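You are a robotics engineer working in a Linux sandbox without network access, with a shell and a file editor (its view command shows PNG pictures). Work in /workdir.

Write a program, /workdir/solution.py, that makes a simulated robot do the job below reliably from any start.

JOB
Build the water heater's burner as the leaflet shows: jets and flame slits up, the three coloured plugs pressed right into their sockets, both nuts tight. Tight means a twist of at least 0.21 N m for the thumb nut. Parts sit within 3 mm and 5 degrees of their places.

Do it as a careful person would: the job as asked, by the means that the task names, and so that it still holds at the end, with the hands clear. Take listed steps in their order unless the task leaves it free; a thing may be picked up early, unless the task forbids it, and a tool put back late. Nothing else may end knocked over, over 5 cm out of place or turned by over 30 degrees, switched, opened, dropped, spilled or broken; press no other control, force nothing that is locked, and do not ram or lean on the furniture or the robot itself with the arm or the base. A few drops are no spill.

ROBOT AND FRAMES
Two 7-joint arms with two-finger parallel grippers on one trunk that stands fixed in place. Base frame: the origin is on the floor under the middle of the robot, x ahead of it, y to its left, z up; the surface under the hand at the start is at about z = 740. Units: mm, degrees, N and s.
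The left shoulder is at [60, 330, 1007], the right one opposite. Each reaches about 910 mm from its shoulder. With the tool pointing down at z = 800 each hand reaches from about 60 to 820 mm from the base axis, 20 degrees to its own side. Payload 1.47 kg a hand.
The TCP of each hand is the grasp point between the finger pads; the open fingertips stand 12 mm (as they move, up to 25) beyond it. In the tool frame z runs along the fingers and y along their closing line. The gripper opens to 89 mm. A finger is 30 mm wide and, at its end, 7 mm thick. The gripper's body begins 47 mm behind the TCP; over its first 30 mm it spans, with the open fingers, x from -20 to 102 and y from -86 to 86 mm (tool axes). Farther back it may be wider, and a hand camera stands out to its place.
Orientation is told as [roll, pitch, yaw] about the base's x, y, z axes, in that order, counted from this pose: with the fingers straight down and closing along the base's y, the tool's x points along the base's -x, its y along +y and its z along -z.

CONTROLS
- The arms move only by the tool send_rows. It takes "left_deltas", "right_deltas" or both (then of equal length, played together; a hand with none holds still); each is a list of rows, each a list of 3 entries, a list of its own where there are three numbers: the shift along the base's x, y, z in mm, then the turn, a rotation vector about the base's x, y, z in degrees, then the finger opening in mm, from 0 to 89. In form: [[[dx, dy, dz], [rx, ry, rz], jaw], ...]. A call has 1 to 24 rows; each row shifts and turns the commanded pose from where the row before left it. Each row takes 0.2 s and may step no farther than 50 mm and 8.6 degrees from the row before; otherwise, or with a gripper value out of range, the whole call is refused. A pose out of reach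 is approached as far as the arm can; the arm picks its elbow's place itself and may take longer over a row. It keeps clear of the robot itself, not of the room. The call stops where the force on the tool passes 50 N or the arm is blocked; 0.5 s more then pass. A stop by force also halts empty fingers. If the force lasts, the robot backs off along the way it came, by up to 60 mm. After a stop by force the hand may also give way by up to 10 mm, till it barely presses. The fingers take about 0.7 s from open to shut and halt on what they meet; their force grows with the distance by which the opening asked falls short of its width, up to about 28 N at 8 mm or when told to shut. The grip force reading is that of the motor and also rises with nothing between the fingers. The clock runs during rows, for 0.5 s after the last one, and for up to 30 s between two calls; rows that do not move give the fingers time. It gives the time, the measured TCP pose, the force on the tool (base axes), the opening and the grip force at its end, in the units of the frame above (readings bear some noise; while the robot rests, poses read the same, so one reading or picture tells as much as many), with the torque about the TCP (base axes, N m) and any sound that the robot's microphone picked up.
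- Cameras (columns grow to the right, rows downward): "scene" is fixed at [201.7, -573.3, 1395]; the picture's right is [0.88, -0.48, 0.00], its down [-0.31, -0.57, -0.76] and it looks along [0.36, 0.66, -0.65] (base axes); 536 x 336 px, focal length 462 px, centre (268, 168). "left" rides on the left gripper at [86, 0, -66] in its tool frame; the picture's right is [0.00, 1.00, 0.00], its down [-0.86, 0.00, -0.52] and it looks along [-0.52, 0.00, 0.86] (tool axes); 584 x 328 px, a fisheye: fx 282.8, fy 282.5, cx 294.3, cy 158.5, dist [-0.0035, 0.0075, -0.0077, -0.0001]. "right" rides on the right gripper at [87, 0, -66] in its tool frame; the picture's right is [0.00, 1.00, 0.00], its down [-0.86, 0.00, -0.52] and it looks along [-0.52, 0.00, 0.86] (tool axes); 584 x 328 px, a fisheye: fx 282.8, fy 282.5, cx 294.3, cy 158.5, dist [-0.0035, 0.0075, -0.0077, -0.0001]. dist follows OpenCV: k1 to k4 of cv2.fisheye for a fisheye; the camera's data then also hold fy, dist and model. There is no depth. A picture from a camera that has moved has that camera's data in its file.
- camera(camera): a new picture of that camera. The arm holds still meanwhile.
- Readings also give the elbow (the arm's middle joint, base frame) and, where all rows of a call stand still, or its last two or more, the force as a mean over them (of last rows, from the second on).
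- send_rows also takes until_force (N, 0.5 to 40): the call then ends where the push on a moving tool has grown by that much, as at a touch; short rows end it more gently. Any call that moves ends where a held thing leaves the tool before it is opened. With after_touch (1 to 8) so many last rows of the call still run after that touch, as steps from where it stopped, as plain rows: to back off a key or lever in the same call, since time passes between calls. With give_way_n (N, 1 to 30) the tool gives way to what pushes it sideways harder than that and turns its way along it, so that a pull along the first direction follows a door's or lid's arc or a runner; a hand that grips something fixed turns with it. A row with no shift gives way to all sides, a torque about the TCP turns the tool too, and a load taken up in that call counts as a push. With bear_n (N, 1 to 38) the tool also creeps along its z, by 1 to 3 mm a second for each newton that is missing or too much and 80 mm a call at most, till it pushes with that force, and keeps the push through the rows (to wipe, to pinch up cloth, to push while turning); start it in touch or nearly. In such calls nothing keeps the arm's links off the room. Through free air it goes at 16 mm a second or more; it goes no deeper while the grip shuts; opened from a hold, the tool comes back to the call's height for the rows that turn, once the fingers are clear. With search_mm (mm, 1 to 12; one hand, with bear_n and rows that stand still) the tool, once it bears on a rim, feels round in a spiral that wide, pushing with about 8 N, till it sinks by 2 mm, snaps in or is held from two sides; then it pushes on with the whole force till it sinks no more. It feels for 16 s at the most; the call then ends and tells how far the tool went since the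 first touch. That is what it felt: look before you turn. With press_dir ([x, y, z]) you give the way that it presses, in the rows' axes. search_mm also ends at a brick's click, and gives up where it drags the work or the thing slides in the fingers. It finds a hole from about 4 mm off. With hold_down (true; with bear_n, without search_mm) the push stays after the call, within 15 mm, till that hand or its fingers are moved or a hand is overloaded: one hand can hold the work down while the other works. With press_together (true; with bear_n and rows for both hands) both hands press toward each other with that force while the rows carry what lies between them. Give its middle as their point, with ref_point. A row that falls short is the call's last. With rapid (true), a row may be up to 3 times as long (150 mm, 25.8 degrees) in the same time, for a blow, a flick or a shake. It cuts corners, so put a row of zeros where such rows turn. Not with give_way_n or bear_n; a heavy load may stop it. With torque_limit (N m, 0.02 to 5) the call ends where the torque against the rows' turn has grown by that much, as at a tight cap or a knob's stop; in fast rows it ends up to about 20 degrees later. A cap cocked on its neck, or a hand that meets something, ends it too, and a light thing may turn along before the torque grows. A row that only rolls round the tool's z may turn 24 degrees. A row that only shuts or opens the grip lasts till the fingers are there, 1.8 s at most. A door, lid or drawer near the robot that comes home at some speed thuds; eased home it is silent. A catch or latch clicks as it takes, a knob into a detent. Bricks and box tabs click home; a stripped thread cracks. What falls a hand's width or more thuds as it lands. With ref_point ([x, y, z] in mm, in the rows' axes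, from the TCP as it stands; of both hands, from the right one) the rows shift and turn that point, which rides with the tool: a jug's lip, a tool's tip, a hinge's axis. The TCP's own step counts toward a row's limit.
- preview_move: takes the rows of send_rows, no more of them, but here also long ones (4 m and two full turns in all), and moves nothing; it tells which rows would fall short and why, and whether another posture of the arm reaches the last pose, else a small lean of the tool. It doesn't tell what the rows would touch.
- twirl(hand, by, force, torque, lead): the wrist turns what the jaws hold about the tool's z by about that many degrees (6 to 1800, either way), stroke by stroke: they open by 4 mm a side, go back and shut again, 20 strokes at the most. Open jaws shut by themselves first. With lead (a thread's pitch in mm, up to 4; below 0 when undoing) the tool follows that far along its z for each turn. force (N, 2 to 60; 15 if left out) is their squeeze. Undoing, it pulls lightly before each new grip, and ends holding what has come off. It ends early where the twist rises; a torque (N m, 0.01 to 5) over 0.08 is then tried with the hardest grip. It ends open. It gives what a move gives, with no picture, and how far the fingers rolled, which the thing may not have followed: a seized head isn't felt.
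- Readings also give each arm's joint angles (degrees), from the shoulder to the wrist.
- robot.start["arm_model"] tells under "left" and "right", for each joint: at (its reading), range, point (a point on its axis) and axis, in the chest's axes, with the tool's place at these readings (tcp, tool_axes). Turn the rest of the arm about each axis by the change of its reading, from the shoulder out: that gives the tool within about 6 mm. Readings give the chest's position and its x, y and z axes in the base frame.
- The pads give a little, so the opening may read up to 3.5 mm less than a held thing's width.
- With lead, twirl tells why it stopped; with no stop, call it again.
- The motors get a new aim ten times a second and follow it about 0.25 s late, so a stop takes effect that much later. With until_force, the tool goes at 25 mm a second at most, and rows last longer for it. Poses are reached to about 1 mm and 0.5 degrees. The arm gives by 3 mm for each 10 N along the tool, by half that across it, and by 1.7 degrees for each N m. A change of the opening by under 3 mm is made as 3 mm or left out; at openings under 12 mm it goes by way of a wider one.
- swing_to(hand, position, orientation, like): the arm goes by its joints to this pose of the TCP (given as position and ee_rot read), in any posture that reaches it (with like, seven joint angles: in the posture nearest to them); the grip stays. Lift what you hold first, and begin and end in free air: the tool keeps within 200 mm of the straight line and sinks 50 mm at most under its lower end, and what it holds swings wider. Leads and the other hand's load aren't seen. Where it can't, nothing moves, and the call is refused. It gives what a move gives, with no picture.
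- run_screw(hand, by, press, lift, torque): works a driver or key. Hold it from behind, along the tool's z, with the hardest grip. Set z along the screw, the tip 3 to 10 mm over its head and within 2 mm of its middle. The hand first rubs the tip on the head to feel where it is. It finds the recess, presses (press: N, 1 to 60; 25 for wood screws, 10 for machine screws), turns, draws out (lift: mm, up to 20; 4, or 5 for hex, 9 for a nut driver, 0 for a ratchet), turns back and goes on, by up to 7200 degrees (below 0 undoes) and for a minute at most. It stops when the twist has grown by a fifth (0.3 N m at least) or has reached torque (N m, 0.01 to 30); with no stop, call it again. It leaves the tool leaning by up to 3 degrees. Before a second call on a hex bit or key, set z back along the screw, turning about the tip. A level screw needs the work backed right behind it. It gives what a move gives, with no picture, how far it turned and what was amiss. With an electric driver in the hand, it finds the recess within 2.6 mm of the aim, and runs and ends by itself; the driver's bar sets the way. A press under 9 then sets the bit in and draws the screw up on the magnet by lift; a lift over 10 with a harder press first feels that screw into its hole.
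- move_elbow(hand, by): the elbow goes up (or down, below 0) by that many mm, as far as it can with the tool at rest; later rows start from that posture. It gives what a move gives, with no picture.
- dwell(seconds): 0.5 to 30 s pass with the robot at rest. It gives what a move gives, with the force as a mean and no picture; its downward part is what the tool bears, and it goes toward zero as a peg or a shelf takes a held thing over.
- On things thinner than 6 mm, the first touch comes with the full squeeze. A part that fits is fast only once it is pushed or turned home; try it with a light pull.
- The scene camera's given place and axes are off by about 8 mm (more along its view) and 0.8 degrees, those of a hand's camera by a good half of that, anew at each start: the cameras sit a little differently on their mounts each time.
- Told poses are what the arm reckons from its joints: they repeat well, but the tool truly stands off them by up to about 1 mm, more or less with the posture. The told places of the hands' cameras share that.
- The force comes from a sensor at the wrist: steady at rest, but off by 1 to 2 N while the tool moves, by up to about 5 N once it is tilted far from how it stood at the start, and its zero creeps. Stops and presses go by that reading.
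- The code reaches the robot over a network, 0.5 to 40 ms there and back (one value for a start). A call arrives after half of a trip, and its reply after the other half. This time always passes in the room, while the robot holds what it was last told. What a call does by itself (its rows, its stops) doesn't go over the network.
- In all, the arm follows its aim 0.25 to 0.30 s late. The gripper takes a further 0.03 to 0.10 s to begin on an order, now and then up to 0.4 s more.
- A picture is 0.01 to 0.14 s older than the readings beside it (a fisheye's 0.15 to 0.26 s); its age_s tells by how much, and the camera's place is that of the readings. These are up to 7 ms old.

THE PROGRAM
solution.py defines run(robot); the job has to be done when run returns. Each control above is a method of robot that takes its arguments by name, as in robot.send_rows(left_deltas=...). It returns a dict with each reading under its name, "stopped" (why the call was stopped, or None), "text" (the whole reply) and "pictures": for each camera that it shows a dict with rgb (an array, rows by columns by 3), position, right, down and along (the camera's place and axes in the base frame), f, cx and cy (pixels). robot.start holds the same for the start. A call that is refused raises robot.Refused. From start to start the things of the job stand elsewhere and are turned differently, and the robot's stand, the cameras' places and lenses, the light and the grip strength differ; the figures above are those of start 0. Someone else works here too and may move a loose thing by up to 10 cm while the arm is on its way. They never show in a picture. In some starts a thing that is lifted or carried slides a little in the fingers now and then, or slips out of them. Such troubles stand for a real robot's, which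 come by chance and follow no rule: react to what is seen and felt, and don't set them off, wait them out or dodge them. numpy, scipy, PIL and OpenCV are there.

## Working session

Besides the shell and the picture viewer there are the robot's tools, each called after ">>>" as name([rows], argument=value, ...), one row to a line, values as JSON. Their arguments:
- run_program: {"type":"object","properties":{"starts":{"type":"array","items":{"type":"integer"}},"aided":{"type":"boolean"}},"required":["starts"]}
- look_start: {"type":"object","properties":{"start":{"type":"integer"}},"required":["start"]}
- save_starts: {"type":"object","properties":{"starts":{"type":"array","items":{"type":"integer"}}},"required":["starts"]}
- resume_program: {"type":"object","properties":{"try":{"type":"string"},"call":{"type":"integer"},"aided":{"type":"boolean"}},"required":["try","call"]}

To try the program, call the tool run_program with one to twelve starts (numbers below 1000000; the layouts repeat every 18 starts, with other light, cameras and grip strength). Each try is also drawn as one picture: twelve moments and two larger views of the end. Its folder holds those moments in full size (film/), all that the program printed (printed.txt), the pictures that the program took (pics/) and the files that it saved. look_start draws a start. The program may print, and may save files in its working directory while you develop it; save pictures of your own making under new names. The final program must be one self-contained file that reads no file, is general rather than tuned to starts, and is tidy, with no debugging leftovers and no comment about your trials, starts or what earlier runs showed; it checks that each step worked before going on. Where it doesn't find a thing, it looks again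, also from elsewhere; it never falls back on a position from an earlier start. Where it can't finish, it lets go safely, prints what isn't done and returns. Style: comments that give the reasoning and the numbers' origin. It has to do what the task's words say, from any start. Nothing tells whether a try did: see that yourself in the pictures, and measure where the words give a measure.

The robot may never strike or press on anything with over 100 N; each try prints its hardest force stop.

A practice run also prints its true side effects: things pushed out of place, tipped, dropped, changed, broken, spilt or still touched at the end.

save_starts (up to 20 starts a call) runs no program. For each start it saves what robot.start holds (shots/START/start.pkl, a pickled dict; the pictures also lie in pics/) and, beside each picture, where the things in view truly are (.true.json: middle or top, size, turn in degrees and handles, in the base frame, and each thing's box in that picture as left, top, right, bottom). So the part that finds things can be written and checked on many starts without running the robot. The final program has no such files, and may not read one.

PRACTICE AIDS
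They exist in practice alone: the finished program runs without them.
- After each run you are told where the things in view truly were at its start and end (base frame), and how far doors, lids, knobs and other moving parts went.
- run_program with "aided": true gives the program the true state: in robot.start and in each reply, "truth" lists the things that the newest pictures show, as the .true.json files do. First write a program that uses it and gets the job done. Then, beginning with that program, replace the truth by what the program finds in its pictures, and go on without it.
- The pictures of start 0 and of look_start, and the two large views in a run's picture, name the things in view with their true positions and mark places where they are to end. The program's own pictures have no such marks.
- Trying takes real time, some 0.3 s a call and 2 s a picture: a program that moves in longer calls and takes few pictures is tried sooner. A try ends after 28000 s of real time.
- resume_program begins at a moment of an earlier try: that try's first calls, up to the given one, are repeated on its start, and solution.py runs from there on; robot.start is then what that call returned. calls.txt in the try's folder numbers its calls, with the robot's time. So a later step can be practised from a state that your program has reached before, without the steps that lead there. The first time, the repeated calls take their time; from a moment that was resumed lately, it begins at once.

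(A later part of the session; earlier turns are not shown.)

```bash
cd /workdir && ls && ls src dev && wc -l src/* && cat src/h_job.py
```

```text
dev
pics
runs
shots
solution.py
src
start0
dev:
build.py
bundle.py
cal.pkl
col.py
hook.py
kin.py
leaf.py
lg.py
lib0.py
lib1.py
logm.py
map0.pkl
map1.pkl
map10.pkl
map11.pkl
map12.pkl
map13.pkl
map14.pkl
map15.pkl
map16.pkl
map17.pkl
map2.pkl
map3.pkl
map4.pkl
map5.pkl
map6.pkl
map7.pkl
map8.pkl
map9.pkl
meas.py
mont.py
sm.sh
survey_sol.py
sv.py
t_find.py
t_ins.py
t_ins2.py
t_map.py
t_map2.py
t_plan.py
tr.sh
v0.py
v_hand.py
v_map.py
v_parts.py
x_dims.py
x_hand.py
x_joint.py

src:
a_geom.py
b_parts.py
c_view.py
d_find.py
e_map.py
f_arm.py
g_plan.py
h_job.py
  137 src/a_geom.py
   72 src/b_parts.py
  182 src/c_view.py
  174 src/d_find.py
   74 src/e_map.py
  145 src/f_arm.py
  223 src/g_plan.py
  278 src/h_job.py
 1285 total


# ---------------------------------------------------------------------------------------------
# The job.
# ---------------------------------------------------------------------------------------------


class Mishap(Exception):
    """A try at a step has gone wrong."""


class Step:
    """A part's place in the frame's axes. `entry` is how high above it the part first meets the
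    frame, `yaws` are the turns that are as good, and `push` is the force that seats it."""

    def __init__(self, name, kind, place, entry, yaws, push):
        self.name, self.kind, self.entry, self.push = name, kind, entry, push
        self.places = [place @ turn(2, yaw) for yaw in yaws]


# In the leaflet's order.
STEPS = [Step("jet manifold", MANIFOLDS, shift(z=FLOOR), 12.4, (0, 180), 5),
         *[Step(colour + " plug", PLUG_KINDS[colour], shift(x, SOCKET_Y, SOCKET_TOP), PIN, range(0, 360, 20), 32)
           for colour, (x, _) in SOCKETS.items()],
         *[Step(f"bar {n + 1}", BARS, shift(x, 0, SLOT_BOTTOM), 20.5, (90, 270), 8) for n, x in enumerate(SLOTS)],
         Step("clamp strap", STRAPS, shift(z=POST_TOP), STUD_TOP - POST_TOP, (0, 180), 10),
         *[Step(f"thumb nut {n + 1}", NUTS, shift(x, 0, POST_TOP + 9), STUD_TOP - POST_TOP - 9, range(0, 360, 45), 4)
           for n, x in enumerate((-STUD_X, STUD_X))]]
SURVEY = ((400, 390), (400, 220), (400, 50), (580, 50), (580, 220), (580, 390), (760, 390), (760, 220), (760, 50))
PECKS = [(0, 0), *circle(0, 0, 0, 1.1, 6)[:, :2], *circle(0, 0, 0, 2.2, 12)[:, :2]]
SOLID = [kind.shape for kind in NEEDED]
SEEN = 0.35  # a shape that is there matches by 0.5 or more


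def camera_at(x, y, z, yaw, pitch=31):
    """The tool's pose that puts its camera at a point; at 31 degrees of pitch it looks straight down."""
    return shift(x, y, z) @ turn(2, yaw) @ turn(1, pitch) @ DOWN @ shift(-86, 0, 66)


def parked(side):
    return shift(280, 520 * side, 1100) @ turn(2, 180 + 40 * side) @ DOWN


def above(tool):
    return shift(*lift_way(tool)) @ tool


class Job:
    def __init__(self, robot):
        self.arms = {arm.side: arm for arm in (Arm(robot, "left"), Arm(robot, "right"))}
        self.things = []  # everything on the table
        self.frame = None
        self.built = {}  # the parts in the burner, with their poses in the frame's axes
        self.load = None  # the part in a hand

    def around(self, thing=None):
        """The things that stand about, but for one and for what is being carried."""
        return [other for other in self.things if other is not thing and other is not self.load]

    # Moving ------------------------------------------------------------------------------------

    def move(self, arm, goal):
        """Takes a hand to a pose through free air; returns whether the arm could follow."""
        if max(gap(arm.tool, goal)) < 3:
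            return True
        load = None if arm.held is None else apply(arm.held, self.load.shape.corners)
        way = plan_way(arm.tool, goal, arm.side, arm.jaw or arm.width, self.around(), load)
        if way is None:
            raise Mishap("there is no free way for the hand")
        if not arm.follow(way) and arm.stopped != "out of reach":
            raise Mishap(f"the hand was stopped on its way ({arm.stopped})")
        return max(gap(arm.tool, goal)) < 6

    def park(self, arm):
        if not self.move(arm, parked(arm.side)):
            raise Mishap("the arm cannot be drawn back")
        if abs(arm.joints[2]) > 40:
            arm.unwind()

    def travel(self, arm, goal):
        """Takes a hand to its work, with the other one out of the way and no joint at its end."""
        self.park(self.arms[-arm.side])
        if arm.held is None and abs(arm.joints[2]) > 100:
            self.park(arm)
        if not self.move(arm, goal) or abs(arm.joints[[0, 2]]).max() > 168:
            self.park(arm)
            if not self.move(arm, goal):
                raise Mishap("the arm cannot reach its work")

    # Looking -----------------------------------------------------------------------------------

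    def overview(self, arm):
        """Pictures of one half of the table, from above everything on it."""
        arm.jaw, views = OPEN, []
        for x, y in SURVEY:
            arm.go(camera_at(x, y * arm.side, 1150, 180))
            views.append(arm.look())
        arm.go(parked(arm.side))
        return views

    def begin(self):
        """Learns the cameras' true places and takes stock."""
        for arm in self.arms.values():
            arm.go(shift(z=max(0, 1060 - arm.tool[2, 3])) @ arm.tool)
            arm.go(parked(arm.side))
        views = {arm: self.overview(arm) for arm in self.arms.values()}
        for own in views.values():
            place_camera(own)
            balance_camera(own)
        every = sum(views.values(), [])
        self.things = find_leaflets(every)
        pose = find(FRAMES, 1, every, self.things)[0].pose
        for arm, own in views.items():
            # A camera that is turned on its mount sees the frame elsewhere from each side.
            close = []
            for yaw in heading(pose[:3, 3] - shoulder(arm.side)) + np.array([60, 180, 300]):
                for share in np.arange(0, 0.5, 0.05):  # as nearly above it as the arm reaches
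                    spot = pose[:3, 3] + share * (shoulder(arm.side) - pose[:3, 3])
                    tool = camera_at(*spot[:2], 1050, yaw, 20)
                    if posture(shift(z=30) @ tool, arm.side):
                        self.travel(arm, tool)
                        close.append(arm.look())
                        break
            self.park(arm)
            for widths in ((5, 4, 3, 2, 1.5), (2, 1.5, 1)):
                pose, _ = fit(FRAME, pose, close + nearest(own, pose, 3), widths=widths, mount_doubt=(0, 0, 0, 0.5, 0.5, 0.5))
                place_camera(own)
        self.things = take_stock(every, self.things, NEEDED)
        self.frame = next(thing for thing in self.things if thing.kind is FRAMES)

    def check_frame(self, view):
        """Finds the frame, which carries along the parts in it. Returns its pose as the camera sees it:
        height and tilt are left free, which takes up the errors of arm and camera."""
        hiding = [*self.built, *([self.load] if self.load else [])]
        seen, match = fit(FRAME, self.frame.pose, [view], (2, 2, 1.5, 0.3, 0.3, 1), others=hiding, widths=(5, 3, 2, 1.3, 1, 1))
        if match < SEEN:
            raise Mishap("the frame is not where it was")
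        self.frame.pose = shift(*seen[:2, 3], TABLE) @ turn(2, heading(seen[:, 0]))
        for thing, place in self.built.items():
            thing.pose = self.frame.pose @ place
        return seen

    def check_load(self, arm, view):
        """Fits the part in the fingers with the hand's own camera; returns whether it sits as it was taken."""
        thing, pads = self.load, arm.tool @ shift(z=15)
        taken = arm.tool @ arm.taken
        thing.pose, match = fit(thing.shape, taken, [view], (1.5, 0.3, 1.5, 0.2, 0.3, 0.3), pads, widths=(5, 3, 2, 1.3, 1, 1))
        arm.held = inv(arm.tool) @ thing.pose
        print("   held", (arm.held - arm.taken)[:3, 3], rotvec(arm.held @ inv(arm.taken)), round(match, 2))

    def inspect(self, arm):
        """Shows the part to the other hand's camera, which sees from the side how it has slid or swivelled."""
        thing, helper = self.load, self.arms[-arm.side]
        self.travel(arm, shift(480, 100 * arm.side, 1060) @ turn(2, 180) @ DOWN)
        helper.jaw = OPEN
        helper.go(camera_at(480, -200 * arm.side, 1110, 90 * arm.side, -45))
        helper.go(shift(y=90 * arm.side) @ helper.tool)
        view, pads = helper.look(), arm.tool @ shift(z=15)
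        helper.go(shift(y=-90 * arm.side) @ helper.tool)
        hand = [arm.body()]
        fits = [fit(thing.shape, pads @ shift(x, 0, z) @ turn(1, swivel) @ inv(pads) @ arm.tool @ arm.taken, [view],
                    (5, 0.5, 5, 0.3, 8, 0.3), pads, hand, (5, 3, 2, 1.3, 1))
                for x, z, swivel in itertools.product((0, -6, 6), (0, 6), (0, -12, 12, -24, 24))]
        pose, match = max(fits, key=lambda result: result[1])
        print("   inspect", (inv(arm.tool) @ pose - arm.taken)[:3, 3], rotvec(inv(arm.tool) @ pose @ inv(arm.taken)), round(match, 2))
        arm.taken = inv(arm.tool) @ pose
        self.check_load(arm, arm.look())

    # Handling ----------------------------------------------------------------------------------

    def pick(self, arm, thing, grasp):
        tool = thing.pose @ grasp.tool
        roomy = [opening for opening in grasp.opening + np.array([0, 5, 10, 15])
                 if opening <= OPEN and clearance(tool, arm.side, opening, self.around(thing), lift_way(tool))[0] > 5]
        arm.jaw = max(roomy, default=grasp.opening)
        self.travel(arm, above(tool))
        near = [t for t in self.around(thing) if t.shape in SOLID and gap(t.pose, thing.pose)[0] < 150]
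        pose, match = look_closely(thing, [arm.look()], near)
        print("   pick", (pose - thing.pose)[:3, 3], rotvec(pose @ inv(thing.pose)), round(match, 2))
        if match < 0.15:
            raise Mishap(f"the {thing.kind.name} is not where it was")
        thing.pose = pose
        tool = shift(z=TABLE - spot_of(thing)[2, 3]) @ pose @ grasp.tool
        arm.go(shift(*0.6 * lift_way(tool)) @ tool)
        arm.go(tool, 3, until_force=5)
        if gap(arm.tool, tool)[0] > 4:
            raise Mishap("the fingers met something on their way down")
        arm.grip(0)
        if not -4 < arm.width - grasp.width < 3:
            raise Mishap("the fingers did not close on the part")
        self.load, arm.held, arm.taken = thing, inv(grasp.level), inv(grasp.level)
        if not arm.go(above(tool), 15):
            raise Mishap(f"the part did not come up ({arm.stopped})")
        self.check_load(arm, arm.look())

    def release(self, arm, grasp):
        arm.ease()
        self.load.pose = arm.tool @ arm.held
        arm.grip(grasp.opening)
        self.load = arm.held = None
        arm.go(above(arm.tool), 15)

    def lay_down(self, arm, grasp, spot):
        tool = spot @ grasp.level
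        self.travel(arm, above(tool))
        self.check_load(arm, arm.look())
        lowest = apply(tool @ arm.held, self.load.shape.corners)[:, 2].min()
        tool = shift(z=TABLE - lowest) @ tool
        arm.go(shift(z=8) @ tool, 15)
        arm.go(shift(z=-3) @ tool, 1.5, until_force=3)
        thing = self.load
        self.release(arm, grasp)
        thing.pose = spot

    def seat(self, arm, grasp, step, place):
        thing, frame = self.load, self.frame.pose

        def tool_at(height):
            return shift(z=height) @ frame @ place @ inv(arm.held)

        def height():
            return (arm.tool @ arm.held - frame @ place)[2, 3]

        if step.kind.name in SOCKETS:
            self.inspect(arm)
        self.travel(arm, tool_at(max(STUD_TOP + 25 - apply(place, thing.shape.corners)[:, 2].min(), step.entry + 40)))
        for level in (step.entry + 8, step.entry + 3):
            view = arm.look()
            self.check_load(arm, view)
            frame = self.check_frame(view)
            arm.go(tool_at(level), 15)
        for offset in PECKS:
            arm.settle(shift(*offset) @ tool_at(step.entry + 3))
            arm.go(shift(z=-3 - height()) @ arm.tool, 1.5, until_force=7)
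            print("   touch", offset, round(height(), 1), (arm.tool - tool_at(0))[:2, 3])
            if height() < step.entry - 3:
                break
            arm.go(shift(z=3) @ arm.tool)
        else:
            raise Mishap("the part did not find its way in")
        if step.kind is NUTS:
            arm.rest(bear_n=step.push, press_dir=[0, 0, -1])
            arm.ease()
            arm.read(arm.robot.twirl(hand=arm.name, by=1800, force=20, torque=0.3, lead=1.0))
        else:
            arm.go(shift(0, 0, -height() - 2) @ shift(*arm.give(-step.push * UP)) @ arm.tool, 1, until_force=step.push)
        print("   height", round(height(), 1))
        self.release(arm, grasp)
        self.built[thing] = place
        thing.pose = self.frame.pose @ place

    def install(self, step):
        for _ in range(4):
            loose = [t for t in self.things if t.kind is step.kind and t not in self.built]
            for thing in sorted(loose, key=lambda t: abs(t.pose[1, 3])):
                targets = [self.frame.pose @ place for place in step.places]
                plan = plan_move(thing, targets, self.around(thing), GRASPS[step.kind])
                if plan:
                    break
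            else:
                raise Mishap("there is no way to take the part")
            side, grasp, pose, final = plan
            place = inv(self.frame.pose) @ pose
            self.pick(self.arms[side], thing, grasp)
            if final:
                return self.seat(self.arms[side], grasp, step, place)
            self.lay_down(self.arms[side], grasp, pose)
        raise Mishap("the part could not be laid handily")


def run(robot):
    job = Job(robot)
    job.begin()
    for step in STEPS:
        print(step.name)
        job.install(step)
    for arm in job.arms.values():
        job.park(arm)
```

```bash
cd /workdir && cat src/a_geom.py src/b_parts.py
```

```text
import itertools

import cv2
import numpy as np
from scipy.ndimage import map_coordinates
from scipy.optimize import approx_fprime, least_squares
from scipy.spatial import ConvexHull
from scipy.spatial.transform import Rotation
from scipy.stats import qmc

# ---------------------------------------------------------------------------------------------
# Poses. A pose is a 4 x 4 matrix; lengths are in mm, angles in degrees.
# ---------------------------------------------------------------------------------------------

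TABLE = 740.0  # height of the work top, from the task
DOWN = np.diag([-1.0, 1.0, -1.0, 1.0])  # the tool at zero roll, pitch and yaw


def turn(axis, angle):
    """The pose (or stack of poses) of a turn about x, y or z (0, 1, 2)."""
    angle = np.radians(angle)
    i, j = (axis + 1) % 3, (axis + 2) % 3
    pose = np.tile(np.eye(4), np.shape(angle) + (1, 1))
    pose[..., i, i] = pose[..., j, j] = np.cos(angle)
    pose[..., j, i], pose[..., i, j] = np.sin(angle), -np.sin(angle)
    return pose


def shift(x=0.0, y=0.0, z=0.0):
    pose = np.eye(4)
    pose[:3, 3] = x, y, z
    return pose


def nudge(six):
    """The pose of a shift and a rotation vector."""
    pose = shift(*six[:3])
    pose[:3, :3] = Rotation.from_rotvec(six[3:], degrees=True).as_matrix()
    return pose


def rotvec(pose):
    return Rotation.from_matrix(pose[:3, :3]).as_rotvec(degrees=True)


def inv(pose):
    return np.linalg.inv(pose)


def apply(pose, points):
    return np.asarray(points, float) @ pose[:3, :3].T + pose[:3, 3]


def norm(vectors):
    return np.linalg.norm(vectors, axis=-1)


def heading(vector):
    return np.degrees(np.arctan2(vector[1], vector[0]))


def gap(a, b):
    """Distance and angle between two poses."""
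    return norm(a[:3, 3] - b[:3, 3]), norm(rotvec(inv(a) @ b))


# ---------------------------------------------------------------------------------------------
# Shapes: unions of convex solids, with sample points along their edges.
# ---------------------------------------------------------------------------------------------


def box(xs, ys, zs):
    return np.array(list(itertools.product(xs, ys, zs)), float)


def circle(x, y, z, radius, sides=20):
    a = np.arange(sides) * 2 * np.pi / sides
    return np.c_[x + radius * np.cos(a), y + radius * np.sin(a), np.full(sides, z)]


def rod(x, y, z0, z1, r0, r1=None):
    """An upright cylinder or cone."""
    return np.r_[circle(x, y, z0, r0), circle(x, y, z1, r1 or r0)]


class Shape:
    """Solids are corner lists; marks are closed outlines on faces that look up (holes)."""

    def __init__(self, solids, marks=(), step=3.0):
        self.solids = solids
        planes, edges = [], []
        for index, corners in enumerate(solids):
            hull = ConvexHull(corners)
            planes.append(np.unique(hull.equations.round(5) + 0.0, axis=0))
            for face, others in enumerate(hull.neighbors):
                for k, other in enumerate(others):
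                    n1, n2 = hull.equations[[face, other], :3]
                    if face < other and n1 @ n2 < 0.999:
                        a, b = corners[np.delete(hull.simplices[face], k)]
                        edges.append((a, b, n1, n2, n1 @ n2 < 0.8, index))
        up = np.array([0.0, 0.0, 1.0])
        for outline in marks:
            edges += [(a, b, up, up, True, -1) for a, b in zip(outline, np.roll(outline, 1, 0))]
        self.planes = np.concatenate(planes)
        self.first = np.cumsum([0] + [len(p) for p in planes[:-1]])
        rows = []
        for a, b, n1, n2, sharp, index in edges:
            count = max(1, round(norm(b - a) / step))
            rows += [np.r_[a + (b - a) * (i + 0.5) / count, (b - a) / norm(b - a), n1, n2, sharp, index,
                           norm(b - a) / count] for i in range(count)]
        rows = np.array(rows)
        # Where two solids join there is no edge to be seen.
        depth = np.maximum.reduceat(rows[:, :3] @ self.planes[:, :3].T + self.planes[:, 3], self.first, 1)
        rows = rows[((depth < 0.05).sum(1) < 2) | (rows[:, 13] < 0)]
        self.points, self.tangents, self.n1, self.n2 = (rows[:, i:i + 3] for i in (0, 3, 6, 9))
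        self.sharp, self.solid, self.lengths = rows[:, 12] > 0, rows[:, 13].astype(int), rows[:, 14]
        self.corners = np.concatenate(solids)
        self.first_corner = np.cumsum([0] + [len(corners) for corners in solids[:-1]])
        normals = self.planes[:, :3].round(1) * np.sign(self.planes[:, :3] @ [0.9, 0.31, 0.1])[:, None]
        self.axes = np.unique(normals + 0.0, axis=0)

    def hides(self, points, eye):
        """Which of the points the shape hides from the eye (all in the shape's own axes)."""
        height = points @ self.planes[:, :3].T + self.planes[:, 3]
        rate = (eye - points) @ self.planes[:, :3].T + 1e-9
        at = -height / rate
        enter = np.maximum.reduceat(np.where(rate < 0, at, 0), self.first, 1)
        leave = np.minimum.reduceat(np.where(rate > 0, at, 1), self.first, 1)
        return (np.maximum(enter, 0) < np.minimum(leave, 1)).any(1)

    def shown(self, eye):
        """Indices of the edge samples that the eye sees: outlines and sharp creases."""
        one = np.sum((eye - self.points) * self.n1, 1) > 0
        two = np.sum((eye - self.points) * self.n2, 1) > 0
        seen = np.flatnonzero((one != two) | (one & two & self.sharp))
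        lifted = self.points[seen] + 0.2 * (self.n1[seen] + self.n2[seen])
        return seen[~self.hides(lifted, eye)]


# ---------------------------------------------------------------------------------------------
# The parts, as measured in close pictures. Each has its origin in the middle of its underside.
# ---------------------------------------------------------------------------------------------

SLOTS = (-75, -45, -15, 15, 45, 75)  # along the frame's x, from the white socket's side
SOCKETS = {"white": (-40, 3.9), "blue": (0, 5.2), "red": (40, 3.6)}  # x and the hole's radius
SOCKET_Y, SOCKET_TOP = -79.0, 51.8
STUD_X, STUD_TOP, POST_TOP = 112.8, 106.4, 86.7
FLOOR, SLOT_BOTTOM = 3.2, 31.6


def frame_shape():
    solids = [box((-125.1, 125.1), (-58.6, 58.6), (0, FLOOR)), box((-55.6, 55.6), (-94, -58.9), (0, 33.6))]
    cuts = [-97.7] + [x + side * 6.4 for x in SLOTS for side in (-1, 1)] + [97.7]
    for s in (-1, 1):
        wall, comb = (s * 55.6, s * 58.9), (s * 38.4, s * 41.7)
        solids += [np.r_[box((-97.7, 97.7), wall, (FLOOR, 42.9)), box((-97.7, 97.7), (s * 57.2, wall[1]), (48.1,))],
                   box((-97.7, 97.7), comb, (FLOOR, SLOT_BOTTOM)),
                   box((s * 105.4, s * 120.9), (-11.6, 11.6), (FLOOR, POST_TOP)),
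                   rod(s * STUD_X, 0, POST_TOP, STUD_TOP, 3),
                   box((s * 95.6, s * 97.5), (-9.5, 9.5), (FLOOR, 15.6))]
        solids += [box((s * 72, s * 97.5), (t * 9.5, t * 11.4), (FLOOR, 15.6)) for t in (-1, 1)]
        for a, b in zip(cuts[::2], cuts[1::2]):  # the combs' teeth, chamfered toward the slots
            tip = a + 2.8 * (a > -97), b - 2.8 * (b < 97)
            solids.append(np.r_[box((a, b), comb, (SLOT_BOTTOM, 46.6)), box(tip, comb, (52.1,))])
    solids += [rod(x, SOCKET_Y, 33.6, SOCKET_TOP, 10.7) for x, _ in SOCKETS.values()]
    return Shape(solids, [circle(x, SOCKET_Y, SOCKET_TOP, hole, 12) for x, hole in SOCKETS.values()], 4.0)


def plug_shape(pin, root, point):
    """A plug's origin is where its body meets its pin; z runs toward the long tip."""
    shape = Shape([rod(0, 0, -PIN, 0, pin), np.r_[rod(0, 0, 0, 20.5, BODY), circle(0, 0, 23.2, 4.9)],
                   rod(0, 0, 23.2, 45.3, root, point)], step=2.0)
    if point < 1.5:  # a thin, shiny wire shows its highlights rather than its edges
        shape.lengths[shape.solid == 2] *= 0.25
    return shape


PIN, BODY = 14.5, 7.5  # a plug's pin's length and its body's radius
FRAME = frame_shape()
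MANIFOLD = Shape([box((-94.8, 94.8), (-8.9, 8.9), (0, 18))] + [rod(x, 0, 18, 26.2, 3.9, 1.3) for x in SLOTS])
BAR = Shape([box((-54.7, 54.7), (-5.9, 5.9), (0, 54.6))])
STRAP = Shape([box((-125, 125), (-11, 11), (0, 8.7))], [circle(s * STUD_X, 0, 8.7, 3.5, 12) for s in (-1, 1)])
NUT = Shape([rod(0, 0, 4.2, 14, 13.9), rod(0, 0, 0, 4.2, 7)], [circle(0, 0, 14, 2.9, 12)])
PLUGS = {"white": plug_shape(3.8, 1.1, 1.1), "blue": plug_shape(4.8, 3.4, 4.6), "red": plug_shape(3.1, 2.9, 2.0)}
# A leaflet is a board that leans back from its foot; a stand fills the space behind it.
BOARD = Shape([np.r_[box((-210.5, 210.5), (0, 2), (1,)), box((-210.5, 210.5), (150, 152), (267,))]], step=8.0)
LEAFLET = Shape([np.r_[BOARD.corners, box((-210.5, 210.5), (195,), (0,))]], step=100.0)


def fingertip(opening):
    """How far the fingers end beyond the TCP: they swing on links 55 mm long."""
    return np.sqrt(55 ** 2 - ((opening - 19) / 2) ** 2) - 29.7


def finger_solids(opening, grow=0.0):
    """In tool axes, for each finger: its pad, its thicker back, its heel, and the knuckle that drives it."""
    tip, half = fingertip(opening), opening / 2
    outlines = ((15, ((half - grow, tip), (half + 7, tip), (half + 7, tip - 45), (half - grow, tip - 45))),
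                (15, ((half + 3, tip - 14), (half + 13, tip - 14), (half + 13, tip - 75), (half + 3, tip - 75))),
                (12, ((half + 13, tip - 43), (half + 26, tip - 56), (half + 26, tip - 75), (half + 13, tip - 75))),
                (7, ((half + 26, tip - 56), (51 + 0.78 * half, -37 - 0.72 * half), (52, -90), (half, tip - 75))))
    return [np.array([(x, s * (y + grow * (y > half)), z + grow) for y, z in outline for x in (-wide - grow, wide + grow)])
            for s in (-1, 1) for wide, outline in outlines]


# Straight stretches of the outline that the open fingers show to their own camera, in tool axes.
FINGER_OUTLINE = np.concatenate([np.linspace(a, b, 12) * (1, s, 1) for s in (-1, 1) for a, b in (
    ((12, 55.0, -20), (12, 55.0, -2)), ((12, 48.5, 13.1), (12, 53.0, 13.1)),
    ((10, 45.4, 11.8), (-12, 45.4, 11.8)), ((-16, 45.4, 8), (-16, 45.4, -20)))])
```

```bash
cd /workdir && cat src/c_view.py src/d_find.py
```

```text
# ---------------------------------------------------------------------------------------------
# Pictures, and fitting shapes to their edges.
# ---------------------------------------------------------------------------------------------


def sample(image, pixels):
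    """Bilinear look-up for a 2-D array of pixel places."""
    pixels = pixels.astype(np.float32)
    return cv2.remap(image, pixels[..., 0], pixels[..., 1], cv2.INTER_LINEAR)


class Camera:
    """What is learned of a hand camera, for all its pictures."""

    def __init__(self):
        self.mount = np.zeros(6)  # corrects its told place: a shift and a turn about the TCP, in tool axes
        self.table = np.ones(3)  # the table's colour as it sees it


class View:
    """A picture of a hand camera."""

    def __init__(self, picture, camera, tool, opening):
        self.camera, self.mount, self.tool, self.opening = camera, camera.mount, tool, opening
        self.told = np.eye(4)
        self.told[:3] = np.array([picture[k] for k in ("right", "down", "along", "position")]).T
        self.focal = np.array([picture["f"], picture["fy"]])
        self.centre = np.array([picture["cx"], picture["cy"]])
        self.dist = np.asarray(picture["dist"], float)
        self.rgb = picture["rgb"]
        self.size = np.array(self.rgb.shape[1::-1])
        # The square root evens out the contrast between the dark frame and the light parts.
        self.tone = cv2.GaussianBlur(np.sqrt(self.rgb.astype(np.float32) / 255), (0, 0), 0.6)
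        self.free = self.clear_of_fingers()

    @property
    def pose(self):
        return self.tool @ nudge(self.mount) @ inv(self.tool) @ self.told

    def lens(self, local):
        """Pixels of points given in the camera's axes (OpenCV's fisheye model)."""
        radius = np.hypot(local[..., 0], local[..., 1]) + 1e-9
        angle = np.arctan2(radius, local[..., 2])
        bent = angle * np.polyval(np.r_[self.dist[::-1], 1], np.minimum(angle, 1.3) ** 2)
        return local[..., :2] * (bent / radius)[..., None] * self.focal + self.centre

    def project(self, points):
        return self.lens(apply(inv(self.pose), points))

    def outline(self, solid, pose):
        """The pixel outline of a convex solid; its sides bend in the fisheye, so they are subdivided."""
        between = np.linspace(solid[:, None], solid[None], 5).reshape(-1, 3)
        return cv2.convexHull(self.project(apply(pose, between)).round().astype(np.int32))

    def clear_of_fingers(self):
        """Mask of the pixels that show the room: inside the lens's image circle and beside the fingers."""
        pixels = np.stack(np.meshgrid(*map(np.arange, self.size)), -1)
        mask = (norm((pixels - self.centre) / self.focal) < 1.0).astype(np.uint8)
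        for solid in finger_solids(self.opening, 1.5 if self.mount.any() else 8.0):
            cv2.fillConvexPoly(mask, self.outline(solid, self.tool), 0)
        return cv2.erode(mask, np.ones((5, 5), np.uint8), borderValue=0) > 0

    def covers(self, pixels):
        column, row = np.moveaxis(np.clip(pixels.round(), 0, self.size - 1).astype(int), -1, 0)
        return self.free[row, column]

    def tint(self, rgb):
        """Red over green, blue over green and lightness, as logarithms and relative to the table."""
        red, green, blue = np.moveaxis(np.log((rgb + 2.0) / self.camera.table), -1, 0)
        return np.stack([red - green, blue - green, (red + green + blue) / 3], -1)


class Edges:
    """The edges of a shape that one view should show, and where it really shows them."""

    STEP = 0.025  # a change of tone per pixel that is about three times the cameras' grain

    def __init__(self, view, shape, pose, others, width):
        eye = view.pose[:3, 3]
        index = shape.shown(apply(inv(pose), eye))
        index = index[view.covers(view.project(apply(pose, shape.points[index])))]
        for other in others:
            back = inv(other.pose)
            index = index[~other.shape.hides(apply(back @ pose, shape.points[index]), apply(back, eye))]
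        self.index, points = index, shape.points[index]
        seen = inv(view.pose) @ pose
        local = apply(seen, points)
        self.pixels = view.lens(local)
        rates = np.stack([view.lens(local + 0.1 * axis) - self.pixels for axis in np.eye(3)], -1) / 0.1
        along = np.einsum("nij,nj->ni", rates, shape.tangents[index] @ seen[:3, :3].T)
        # An edge seen from afar or end-on has fewer pixels of its own than it has samples.
        self.weight = np.minimum(norm(along) * shape.lengths[index] / 3, 1.0)
        along /= norm(along)[:, None] + 1e-9
        across = along[:, ::-1] * [1, -1]
        # How each sample moves across its edge as the shape or the camera shifts and turns.
        slope = np.einsum("ni,nij->nj", across, rates)
        own, in_tool = slope @ seen[:3, :3], slope @ (inv(view.pose) @ view.tool)[:3, :3]
        self.by_pose = np.c_[own, np.radians(np.cross(points, own))]
        self.by_mount = -np.c_[in_tool, np.radians(np.cross(apply(inv(view.tool) @ pose, points), in_tool))]
        self.offset = self.trust = np.zeros(0)
        if len(index):
            self.measure(view, along, across, width)

    def measure(self, view, along, across, width):
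        """Offset and trust of the picture's best edge within about `width` pixels of each sample."""
        reach = np.ceil(2.5 * width) + 1
        steps = np.arange(-reach, reach + 0.1, 0.5)
        line = self.pixels[:, None] + steps[:, None] * across[:, None]
        tone = sum(sample(view.tone, line + k * along[:, None]) for k in (-1.2, 0, 1.2)) / 3
        change = norm(tone[:, 2:] - tone[:, :-2])
        left, mid, right, steps = change[:, :-2], change[:, 1:-1], change[:, 2:], steps[2:-2]
        trust = mid ** 2 / (mid ** 2 + self.STEP ** 2) * ((mid >= left) & (mid > right))
        best = np.argmax(trust * np.exp(-0.5 * (steps / width) ** 2), 1)
        at = np.arange(len(best)), best
        fine = 0.25 * (right[at] - left[at]) / (2 * mid[at] - left[at] - right[at] + 1e-9)
        self.offset, self.trust = steps[best] + np.clip(fine, -0.25, 0.25), trust[at]


FLAT = (4, 4, 0, 0, 0, 4)  # the doubt in a first guess of a thing that lies on something level
FIXED = (0,) * 6


def fit(shape, pose, views, doubt=FLAT, axes=None, others=(), widths=(3, 2, 1.3, 0.9, 0.9), mount_doubt=FIXED):
    """Moves a shape till its edges lie on those of the pictures; returns its pose and the match (0 to 1).

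    `doubt` is that of the first guess, along and about `axes` (a pose; the base's axes at the shape if
    left out). `others` may hide it. With `mount_doubt` the views are of one camera, whose
    correction is fitted too, in place."""
    local = inv(pose) @ (shift(*pose[:3, 3]) if axes is None else axes)
    turned, lever = local[:3, :3], np.radians(np.cross(local[:3, 3], local[:3, :3].T).T)
    basis = np.block([[turned, lever], [np.zeros((3, 3)), turned]]) * doubt
    total = np.zeros(12)
    for width in widths:
        edges = [Edges(view, shape, pose, others, width) for view in views]
        slopes = np.concatenate([np.c_[e.by_pose @ basis, e.by_mount * mount_doubt] for e in edges])
        offset, trust, weight = np.concatenate([[e.offset, e.trust, e.weight] for e in edges], 1)
        step = np.zeros(12)
        for _ in range(6):
            pull = weight * trust / (width ** 2 + 4 * (offset - slopes @ step) ** 2)
            step = np.linalg.solve(slopes.T @ (slopes * pull[:, None]) + np.eye(12), slopes.T @ (pull * offset) - total)
        total += step
        pose = pose @ nudge(basis @ step[:6])
        views[0].mount += step[6:] * mount_doubt
    hits = weight * trust * np.exp(-((offset - slopes @ step) ** 2))
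    return pose, hits.sum() / (weight.sum() + 5)


def place_camera(views):
    """Finds a camera's true place on its hand. Only the open fingers are dark in all its pictures."""
    view = views[0]
    light = np.sort([v.tone.mean(2) for v in views], 0)[-3:].mean(0)
    light = cv2.resize(light, None, fx=3, fy=3, interpolation=cv2.INTER_CUBIC)
    back, finger = np.percentile(light[600:, 400:1400], (60, 8))  # the fingers fill a fifth of this patch
    dark = (light < (back + finger) / 2).astype(np.uint8)
    depth = cv2.distanceTransform(dark, cv2.DIST_L2, 5) - cv2.distanceTransform(1 - dark, cv2.DIST_L2, 5)
    outline = apply(view.tool, FINGER_OUTLINE)

    def off_outline(place):
        view.mount[:3] = place
        pixels = np.clip(view.project(outline) * 3 + 1, 0, np.array(depth.shape[::-1]) - 1)
        return map_coordinates(depth, pixels.T[::-1], order=1) / 3

    place = view.mount[:3].copy()
    for scale in (10, 3, 1):
        place = least_squares(off_outline, place, loss="cauchy", f_scale=scale,
                              jac=lambda at: approx_fprime(at, off_outline, 0.3)).x
    view.mount[:3] = place
    for view in views:
        view.free = view.clear_of_fingers()


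def balance_camera(views):
    """Finds the table's colour: the commonest one in the middle of the pictures."""
    colours = np.concatenate([v.rgb[40:-40:6, 100:-100:6][v.free[40:-40:6, 100:-100:6]] for v in views]) + 2.0
    bluish = colours[:, 2] / colours[:, 0]  # the table is bluer than paper, wood and steel
    table = np.median(colours[bluish > np.median(bluish)], 0)
    for _ in range(5):
        ratio = np.log(colours / table)
        table = np.median(colours[(np.ptp(ratio, axis=1) < 0.1) & (abs(ratio[:, 1]) < 0.4)], 0)
    views[0].camera.table = table


# ---------------------------------------------------------------------------------------------
# Finding things: outlines and colours are matched in a plan view, then checked in the pictures.
# ---------------------------------------------------------------------------------------------

# Middle and spread of each colour's tint (see View.tint), measured on the parts.
COLOURS = {"brass": ((0.35, -0.8, -0.2), (0.2, 0.25, 0.8)), "red": ((1.0, -0.13, -0.4), (0.3, 0.2, 0.6)),
           "blue": ((-0.27, 0.47, -0.4), (0.2, 0.17, 0.5)), "white": ((0.14, -0.1, 0.3), (0.09, 0.08, 0.3)),
           "dark": ((0.11, -0.05, -0.85), (0.1, 0.1, 0.4)), "table": ((0, 0, 0), (0.08, 0.06, 0.7)),
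           "steel": ((0.16, -0.11, -0.4), (0.08, 0.06, 0.9)), "wood": ((0.33, -0.41, -0.1), (0.1, 0.12, 0.5)),
           "sky": ((-0.45, 0.38, -0.35), (0.2, 0.15, 0.5))}


def likeness(tint, colour):
    middle, spread = COLOURS[colour]
    return np.exp(-0.5 * np.sum(((tint - middle) / spread) ** 2, -1))


class Kind:
    """A sort of thing. `rests` are the ways it can lie, each a pose over its spot on the table and
    the height of the outline that it shows from above; it is laid down in the first. `paint` gives points of known colour;
    `yaws` is the range of turns in which it looks different."""

    def __init__(self, name, shape, rests, paint, yaws=(0, 180)):
        self.name, self.shape, self.rests, self.paint, self.yaws = name, shape, rests, paint, yaws


def dots(a, b, count=9):
    return np.linspace(a, b, count)


def plug_kind(colour):
    paint = {colour: dots((0, 0, 4), (0, 0, 18)), "brass": dots((0, 0, -12), (0, 0, -4)),
             "table": box((0,), (-10, 10), (-14, -8, 30, 36, 42))}
    # It lies on its body, or tipped by 13 degrees over the body's shoulder, on the end of its tip.
    rests = [(shift(5.5) @ turn(1, 90 + tip) @ shift(-BODY, 0, -20.5), BODY + tip / 10) for tip in (0, 13)]
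    return Kind(colour, PLUGS[colour], rests, paint, (0, 360))


LEAFLETS = Kind("leaflet", BOARD, [(shift(), 1)], {
    "white": dots((-205, 4, 6), (205, 4, 6), 40),
    "table": np.r_[dots((-200, -8, 0), (200, -8, 0)), box((-228, -218, 218, 228), (0, 4), (0,))]}, (-105, -75))
FRAMES = Kind("frame", FRAME, [(shift(), 49)], {
    colour: circle(x, SOCKET_Y, SOCKET_TOP, 8, 8) for colour, (x, _) in SOCKETS.items()}, (0, 360))
MANIFOLDS = Kind("manifold", MANIFOLD, [(shift(), 18)], {"brass": dots((-90, 0, 18), (90, 0, 18), 40)})
BARS = Kind("bar", BAR, [(shift(), 55), (shift(z=8), 63)], {"steel": box(range(-50, 51, 5), (-4, 4), (55,))})
STRAPS = Kind("strap", STRAP, [(shift(), 9), (shift(z=12), 21)], {"dark": dots((-105, 0, 9), (105, 0, 9), 40)})
NUTS = Kind("nut", NUT, [(shift(), 14)], {"brass": circle(0, 0, 14, 9)}, (0, 1))
BLOCKS = Kind("block", Shape([box((-58, 58), (-20, 20), (0, 23))]), [(shift(), 23)],
              {"wood": box(range(-50, 51, 10), (-14, 14), (23,))})
HOUSINGS = Kind("housing", Shape([rod(0, 0, 0, 106, 29)]), [(shift(), 106)], {"sky": circle(0, 0, 106, 22)}, (0, 1))
PLUG_KINDS = {colour: plug_kind(colour) for colour in SOCKETS}

CELL = 2.0  # of a plan view; a pixel covers 1.5 mm from the survey's height
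TOP = np.array([[320, -620], [960, 620]])  # the stretch of table that the hands reach


def plan_view(views, height, colours, area):
    """What the views agree on at one height: layers of edge direction and of each colour."""
    grid = np.stack(np.meshgrid(*map(np.arange, *area, (CELL, CELL)), [height], indexing="ij"), -1)[:, :, 0]
    layers = np.zeros(grid.shape[:2] + (2 + len(colours),), np.float32)
    total = np.full(grid.shape[:2], 0.02, np.float32)
    for view in views:
        eye = view.pose[:3, 3]
        reach = (eye[2] - height) * 1.3
        patch = tuple(slice(*np.clip((eye[i] + np.array([-reach, reach]) - area[0][i]) // CELL, 0, None).astype(int))
                      for i in (0, 1))
        if min(grid[patch].shape) < 3:
            continue
        pixels = view.project(grid[patch])
        # Steep views count most: they look past the neighbours.
        weight = view.covers(pixels) * np.exp(-3 * (norm(grid[patch][..., :2] - eye[:2]) / reach) ** 2)
        tone = sample(view.tone, pixels)
        gx, gy = np.gradient(tone, axis=(0, 1))
        xx, yy, xy = np.sum(gx * gx, -1), np.sum(gy * gy, -1), np.sum(gx * gy, -1)
        tint = view.tint(255 * tone ** 2)
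        strength = xx + yy + Edges.STEP ** 2
        layers[patch] += weight[..., None] * np.dstack(
            [(xx - yy) / strength, 2 * xy / strength] + [likeness(tint, colour) for colour in colours])
        total[patch] += weight
    return layers / total[..., None]


def likely_spots(kind, rest, level, views, area, count):
    """The best places of a thing in the plan view, as (score, pose)."""
    radius = norm(apply(rest, kind.shape.corners)[:, :2]).max()
    coarse = 1 if radius < 70 else 2  # big things need less detail
    layers = plan_view(views, TABLE + level, list(kind.paint), area)
    layers = cv2.blur(layers, (2 * coarse - 1,) * 2)[::coarse, ::coarse]
    cell, half = CELL * coarse, int(radius / CELL / coarse) + 2
    index = kind.shape.shown(apply(inv(rest), [0, 0, 5000]))
    index = index[abs(apply(rest, kind.shape.points[index])[:, 2] - level) < 8]
    best = np.full(layers.shape[:2], -1, np.float32)
    yaws = np.zeros_like(best)
    for yaw in np.arange(*kind.yaws, min(np.degrees(1.5 * cell / radius), 10)):
        pose = turn(2, yaw) @ rest
        tx, ty = (kind.shape.tangents[index] @ pose[:2, :3].T).T
        share = kind.shape.lengths[index] / np.sum(kind.shape.lengths[index] * (tx ** 2 + ty ** 2))
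        marks = [(kind.shape.points[index], share * value) for value in (ty ** 2 - tx ** 2, -2 * tx * ty)]
        marks += [(points, 0.7 / len(points) / len(kind.paint)) for points in kind.paint.values()]
        score = 0
        for layer, (points, value) in enumerate(marks):
            kernel = np.zeros((2 * half + 1,) * 2, np.float32)
            np.add.at(kernel, tuple((apply(pose, points)[:, :2] / cell + half).round().astype(int).T), value)
            score = score + cv2.filter2D(layers[..., layer], -1, kernel, borderType=cv2.BORDER_CONSTANT)
        yaws[score > best], best = yaw, np.maximum(best, score)
    peaks = np.argwhere(best == cv2.dilate(best, np.ones((9, 9), np.uint8)))
    peaks = peaks[np.argsort(-best[tuple(peaks.T)])[:count]]
    return [(best[i, j], shift(*(area[0] + cell * np.array([i, j])), TABLE) @ turn(2, yaws[i, j]) @ rest)
            for i, j in peaks]


def nearest(views, pose, count):
    return sorted(views, key=lambda view: norm(view.pose[:3, 3] - pose[:3, 3])
                  + 1000 * ~view.covers(view.project(pose[:3, 3])))[:count]


class Thing:
    def __init__(self, shape, pose, kind=None):
        self.shape, self.pose, self.kind = shape, pose, kind

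    def footprint(self):
        return cv2.convexHull(apply(self.pose, self.shape.corners)[:, :2].astype(np.float32))

    def overlaps(self, other):
        """Whether the two would have to stand in the same place."""
        a, b = self.footprint(), other.footprint()
        return cv2.intersectConvexConvex(a, b)[0] > 0.25 * min(cv2.contourArea(a), cv2.contourArea(b))


def colour_match(kind, pose, views):
    """How well the pictures show all of a thing's colours where they should be (0 to 1)."""
    product = 1.0
    for colour, points in kind.paint.items():
        pixels = [view.project(apply(pose, points)) for view in views]
        alike = [likeness(view.tint(sample(view.rgb, at[None])[0]), colour) * view.covers(at)
                 for view, at in zip(views, pixels)]
        product *= np.percentile(alike, 70, axis=0).mean()  # some views are blocked or dazzled
    return product ** (1 / len(kind.paint))


def find(kind, count, views, known=(), area=TOP):
    """Up to `count` things of a kind that are not among the known ones, the surest first."""
    tried = []
    for rest, level in kind.rests:
        spots = [(score, pose) for score, pose in likely_spots(kind, rest, level, views, area, 30 * count)
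                 if not any(Thing(kind.shape, pose).overlaps(other) for other in known)]
        for score, pose in spots[:2 * count + 3]:
            close = nearest(views, pose, 5)
            pose, match = fit(kind.shape, pose, close, widths=(3, 2, 1.3, 1))
            # From afar a part on its stand is hard to tell from one on the table, and is the likelier.
            belief = score * match * colour_match(kind, pose, close) * (1.3 if apply(rest, kind.shape.corners)[:, 2].min() > 4 else 1)
            tried.append((belief, Thing(kind.shape, pose, kind)))
    found = []
    for belief, thing in sorted(tried, key=lambda entry: -entry[0]):
        if belief > 0.2 and not any(thing.overlaps(other) for other in found):
            found.append(thing)
    return found[:count]


def spot_of(thing):
    """A lying thing's spot on the table: its pose with the way that it rests taken out."""
    spots = [thing.pose @ inv(rest) for rest, _ in thing.kind.rests]
    return min(spots, key=lambda spot: abs(spot[2, 3] - TABLE) + 50 * norm(spot[2, :2]) + 50 * (spot[2, 2] < 0))


def look_closely(thing, views, others):
    """Fits a lying thing that may have rolled or tipped a little; returns its pose and the match."""
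    spot = spot_of(thing)
    guesses = [spot @ shift(x, y) @ rest for rest, _ in thing.kind.rests for x in (0, -4, 4) for y in (0, -4, 4, -8, 8)]
    fits = [fit(thing.shape, guess, views, (3, 3, 0.7, 0, 0, 4), others=others, widths=(4, 2, 1.3, 1)) for guess in guesses]
    pose, match = max(fits, key=lambda result: result[1] * colour_match(thing.kind, result[0], views))
    return pose, match * colour_match(thing.kind, pose, views)
```

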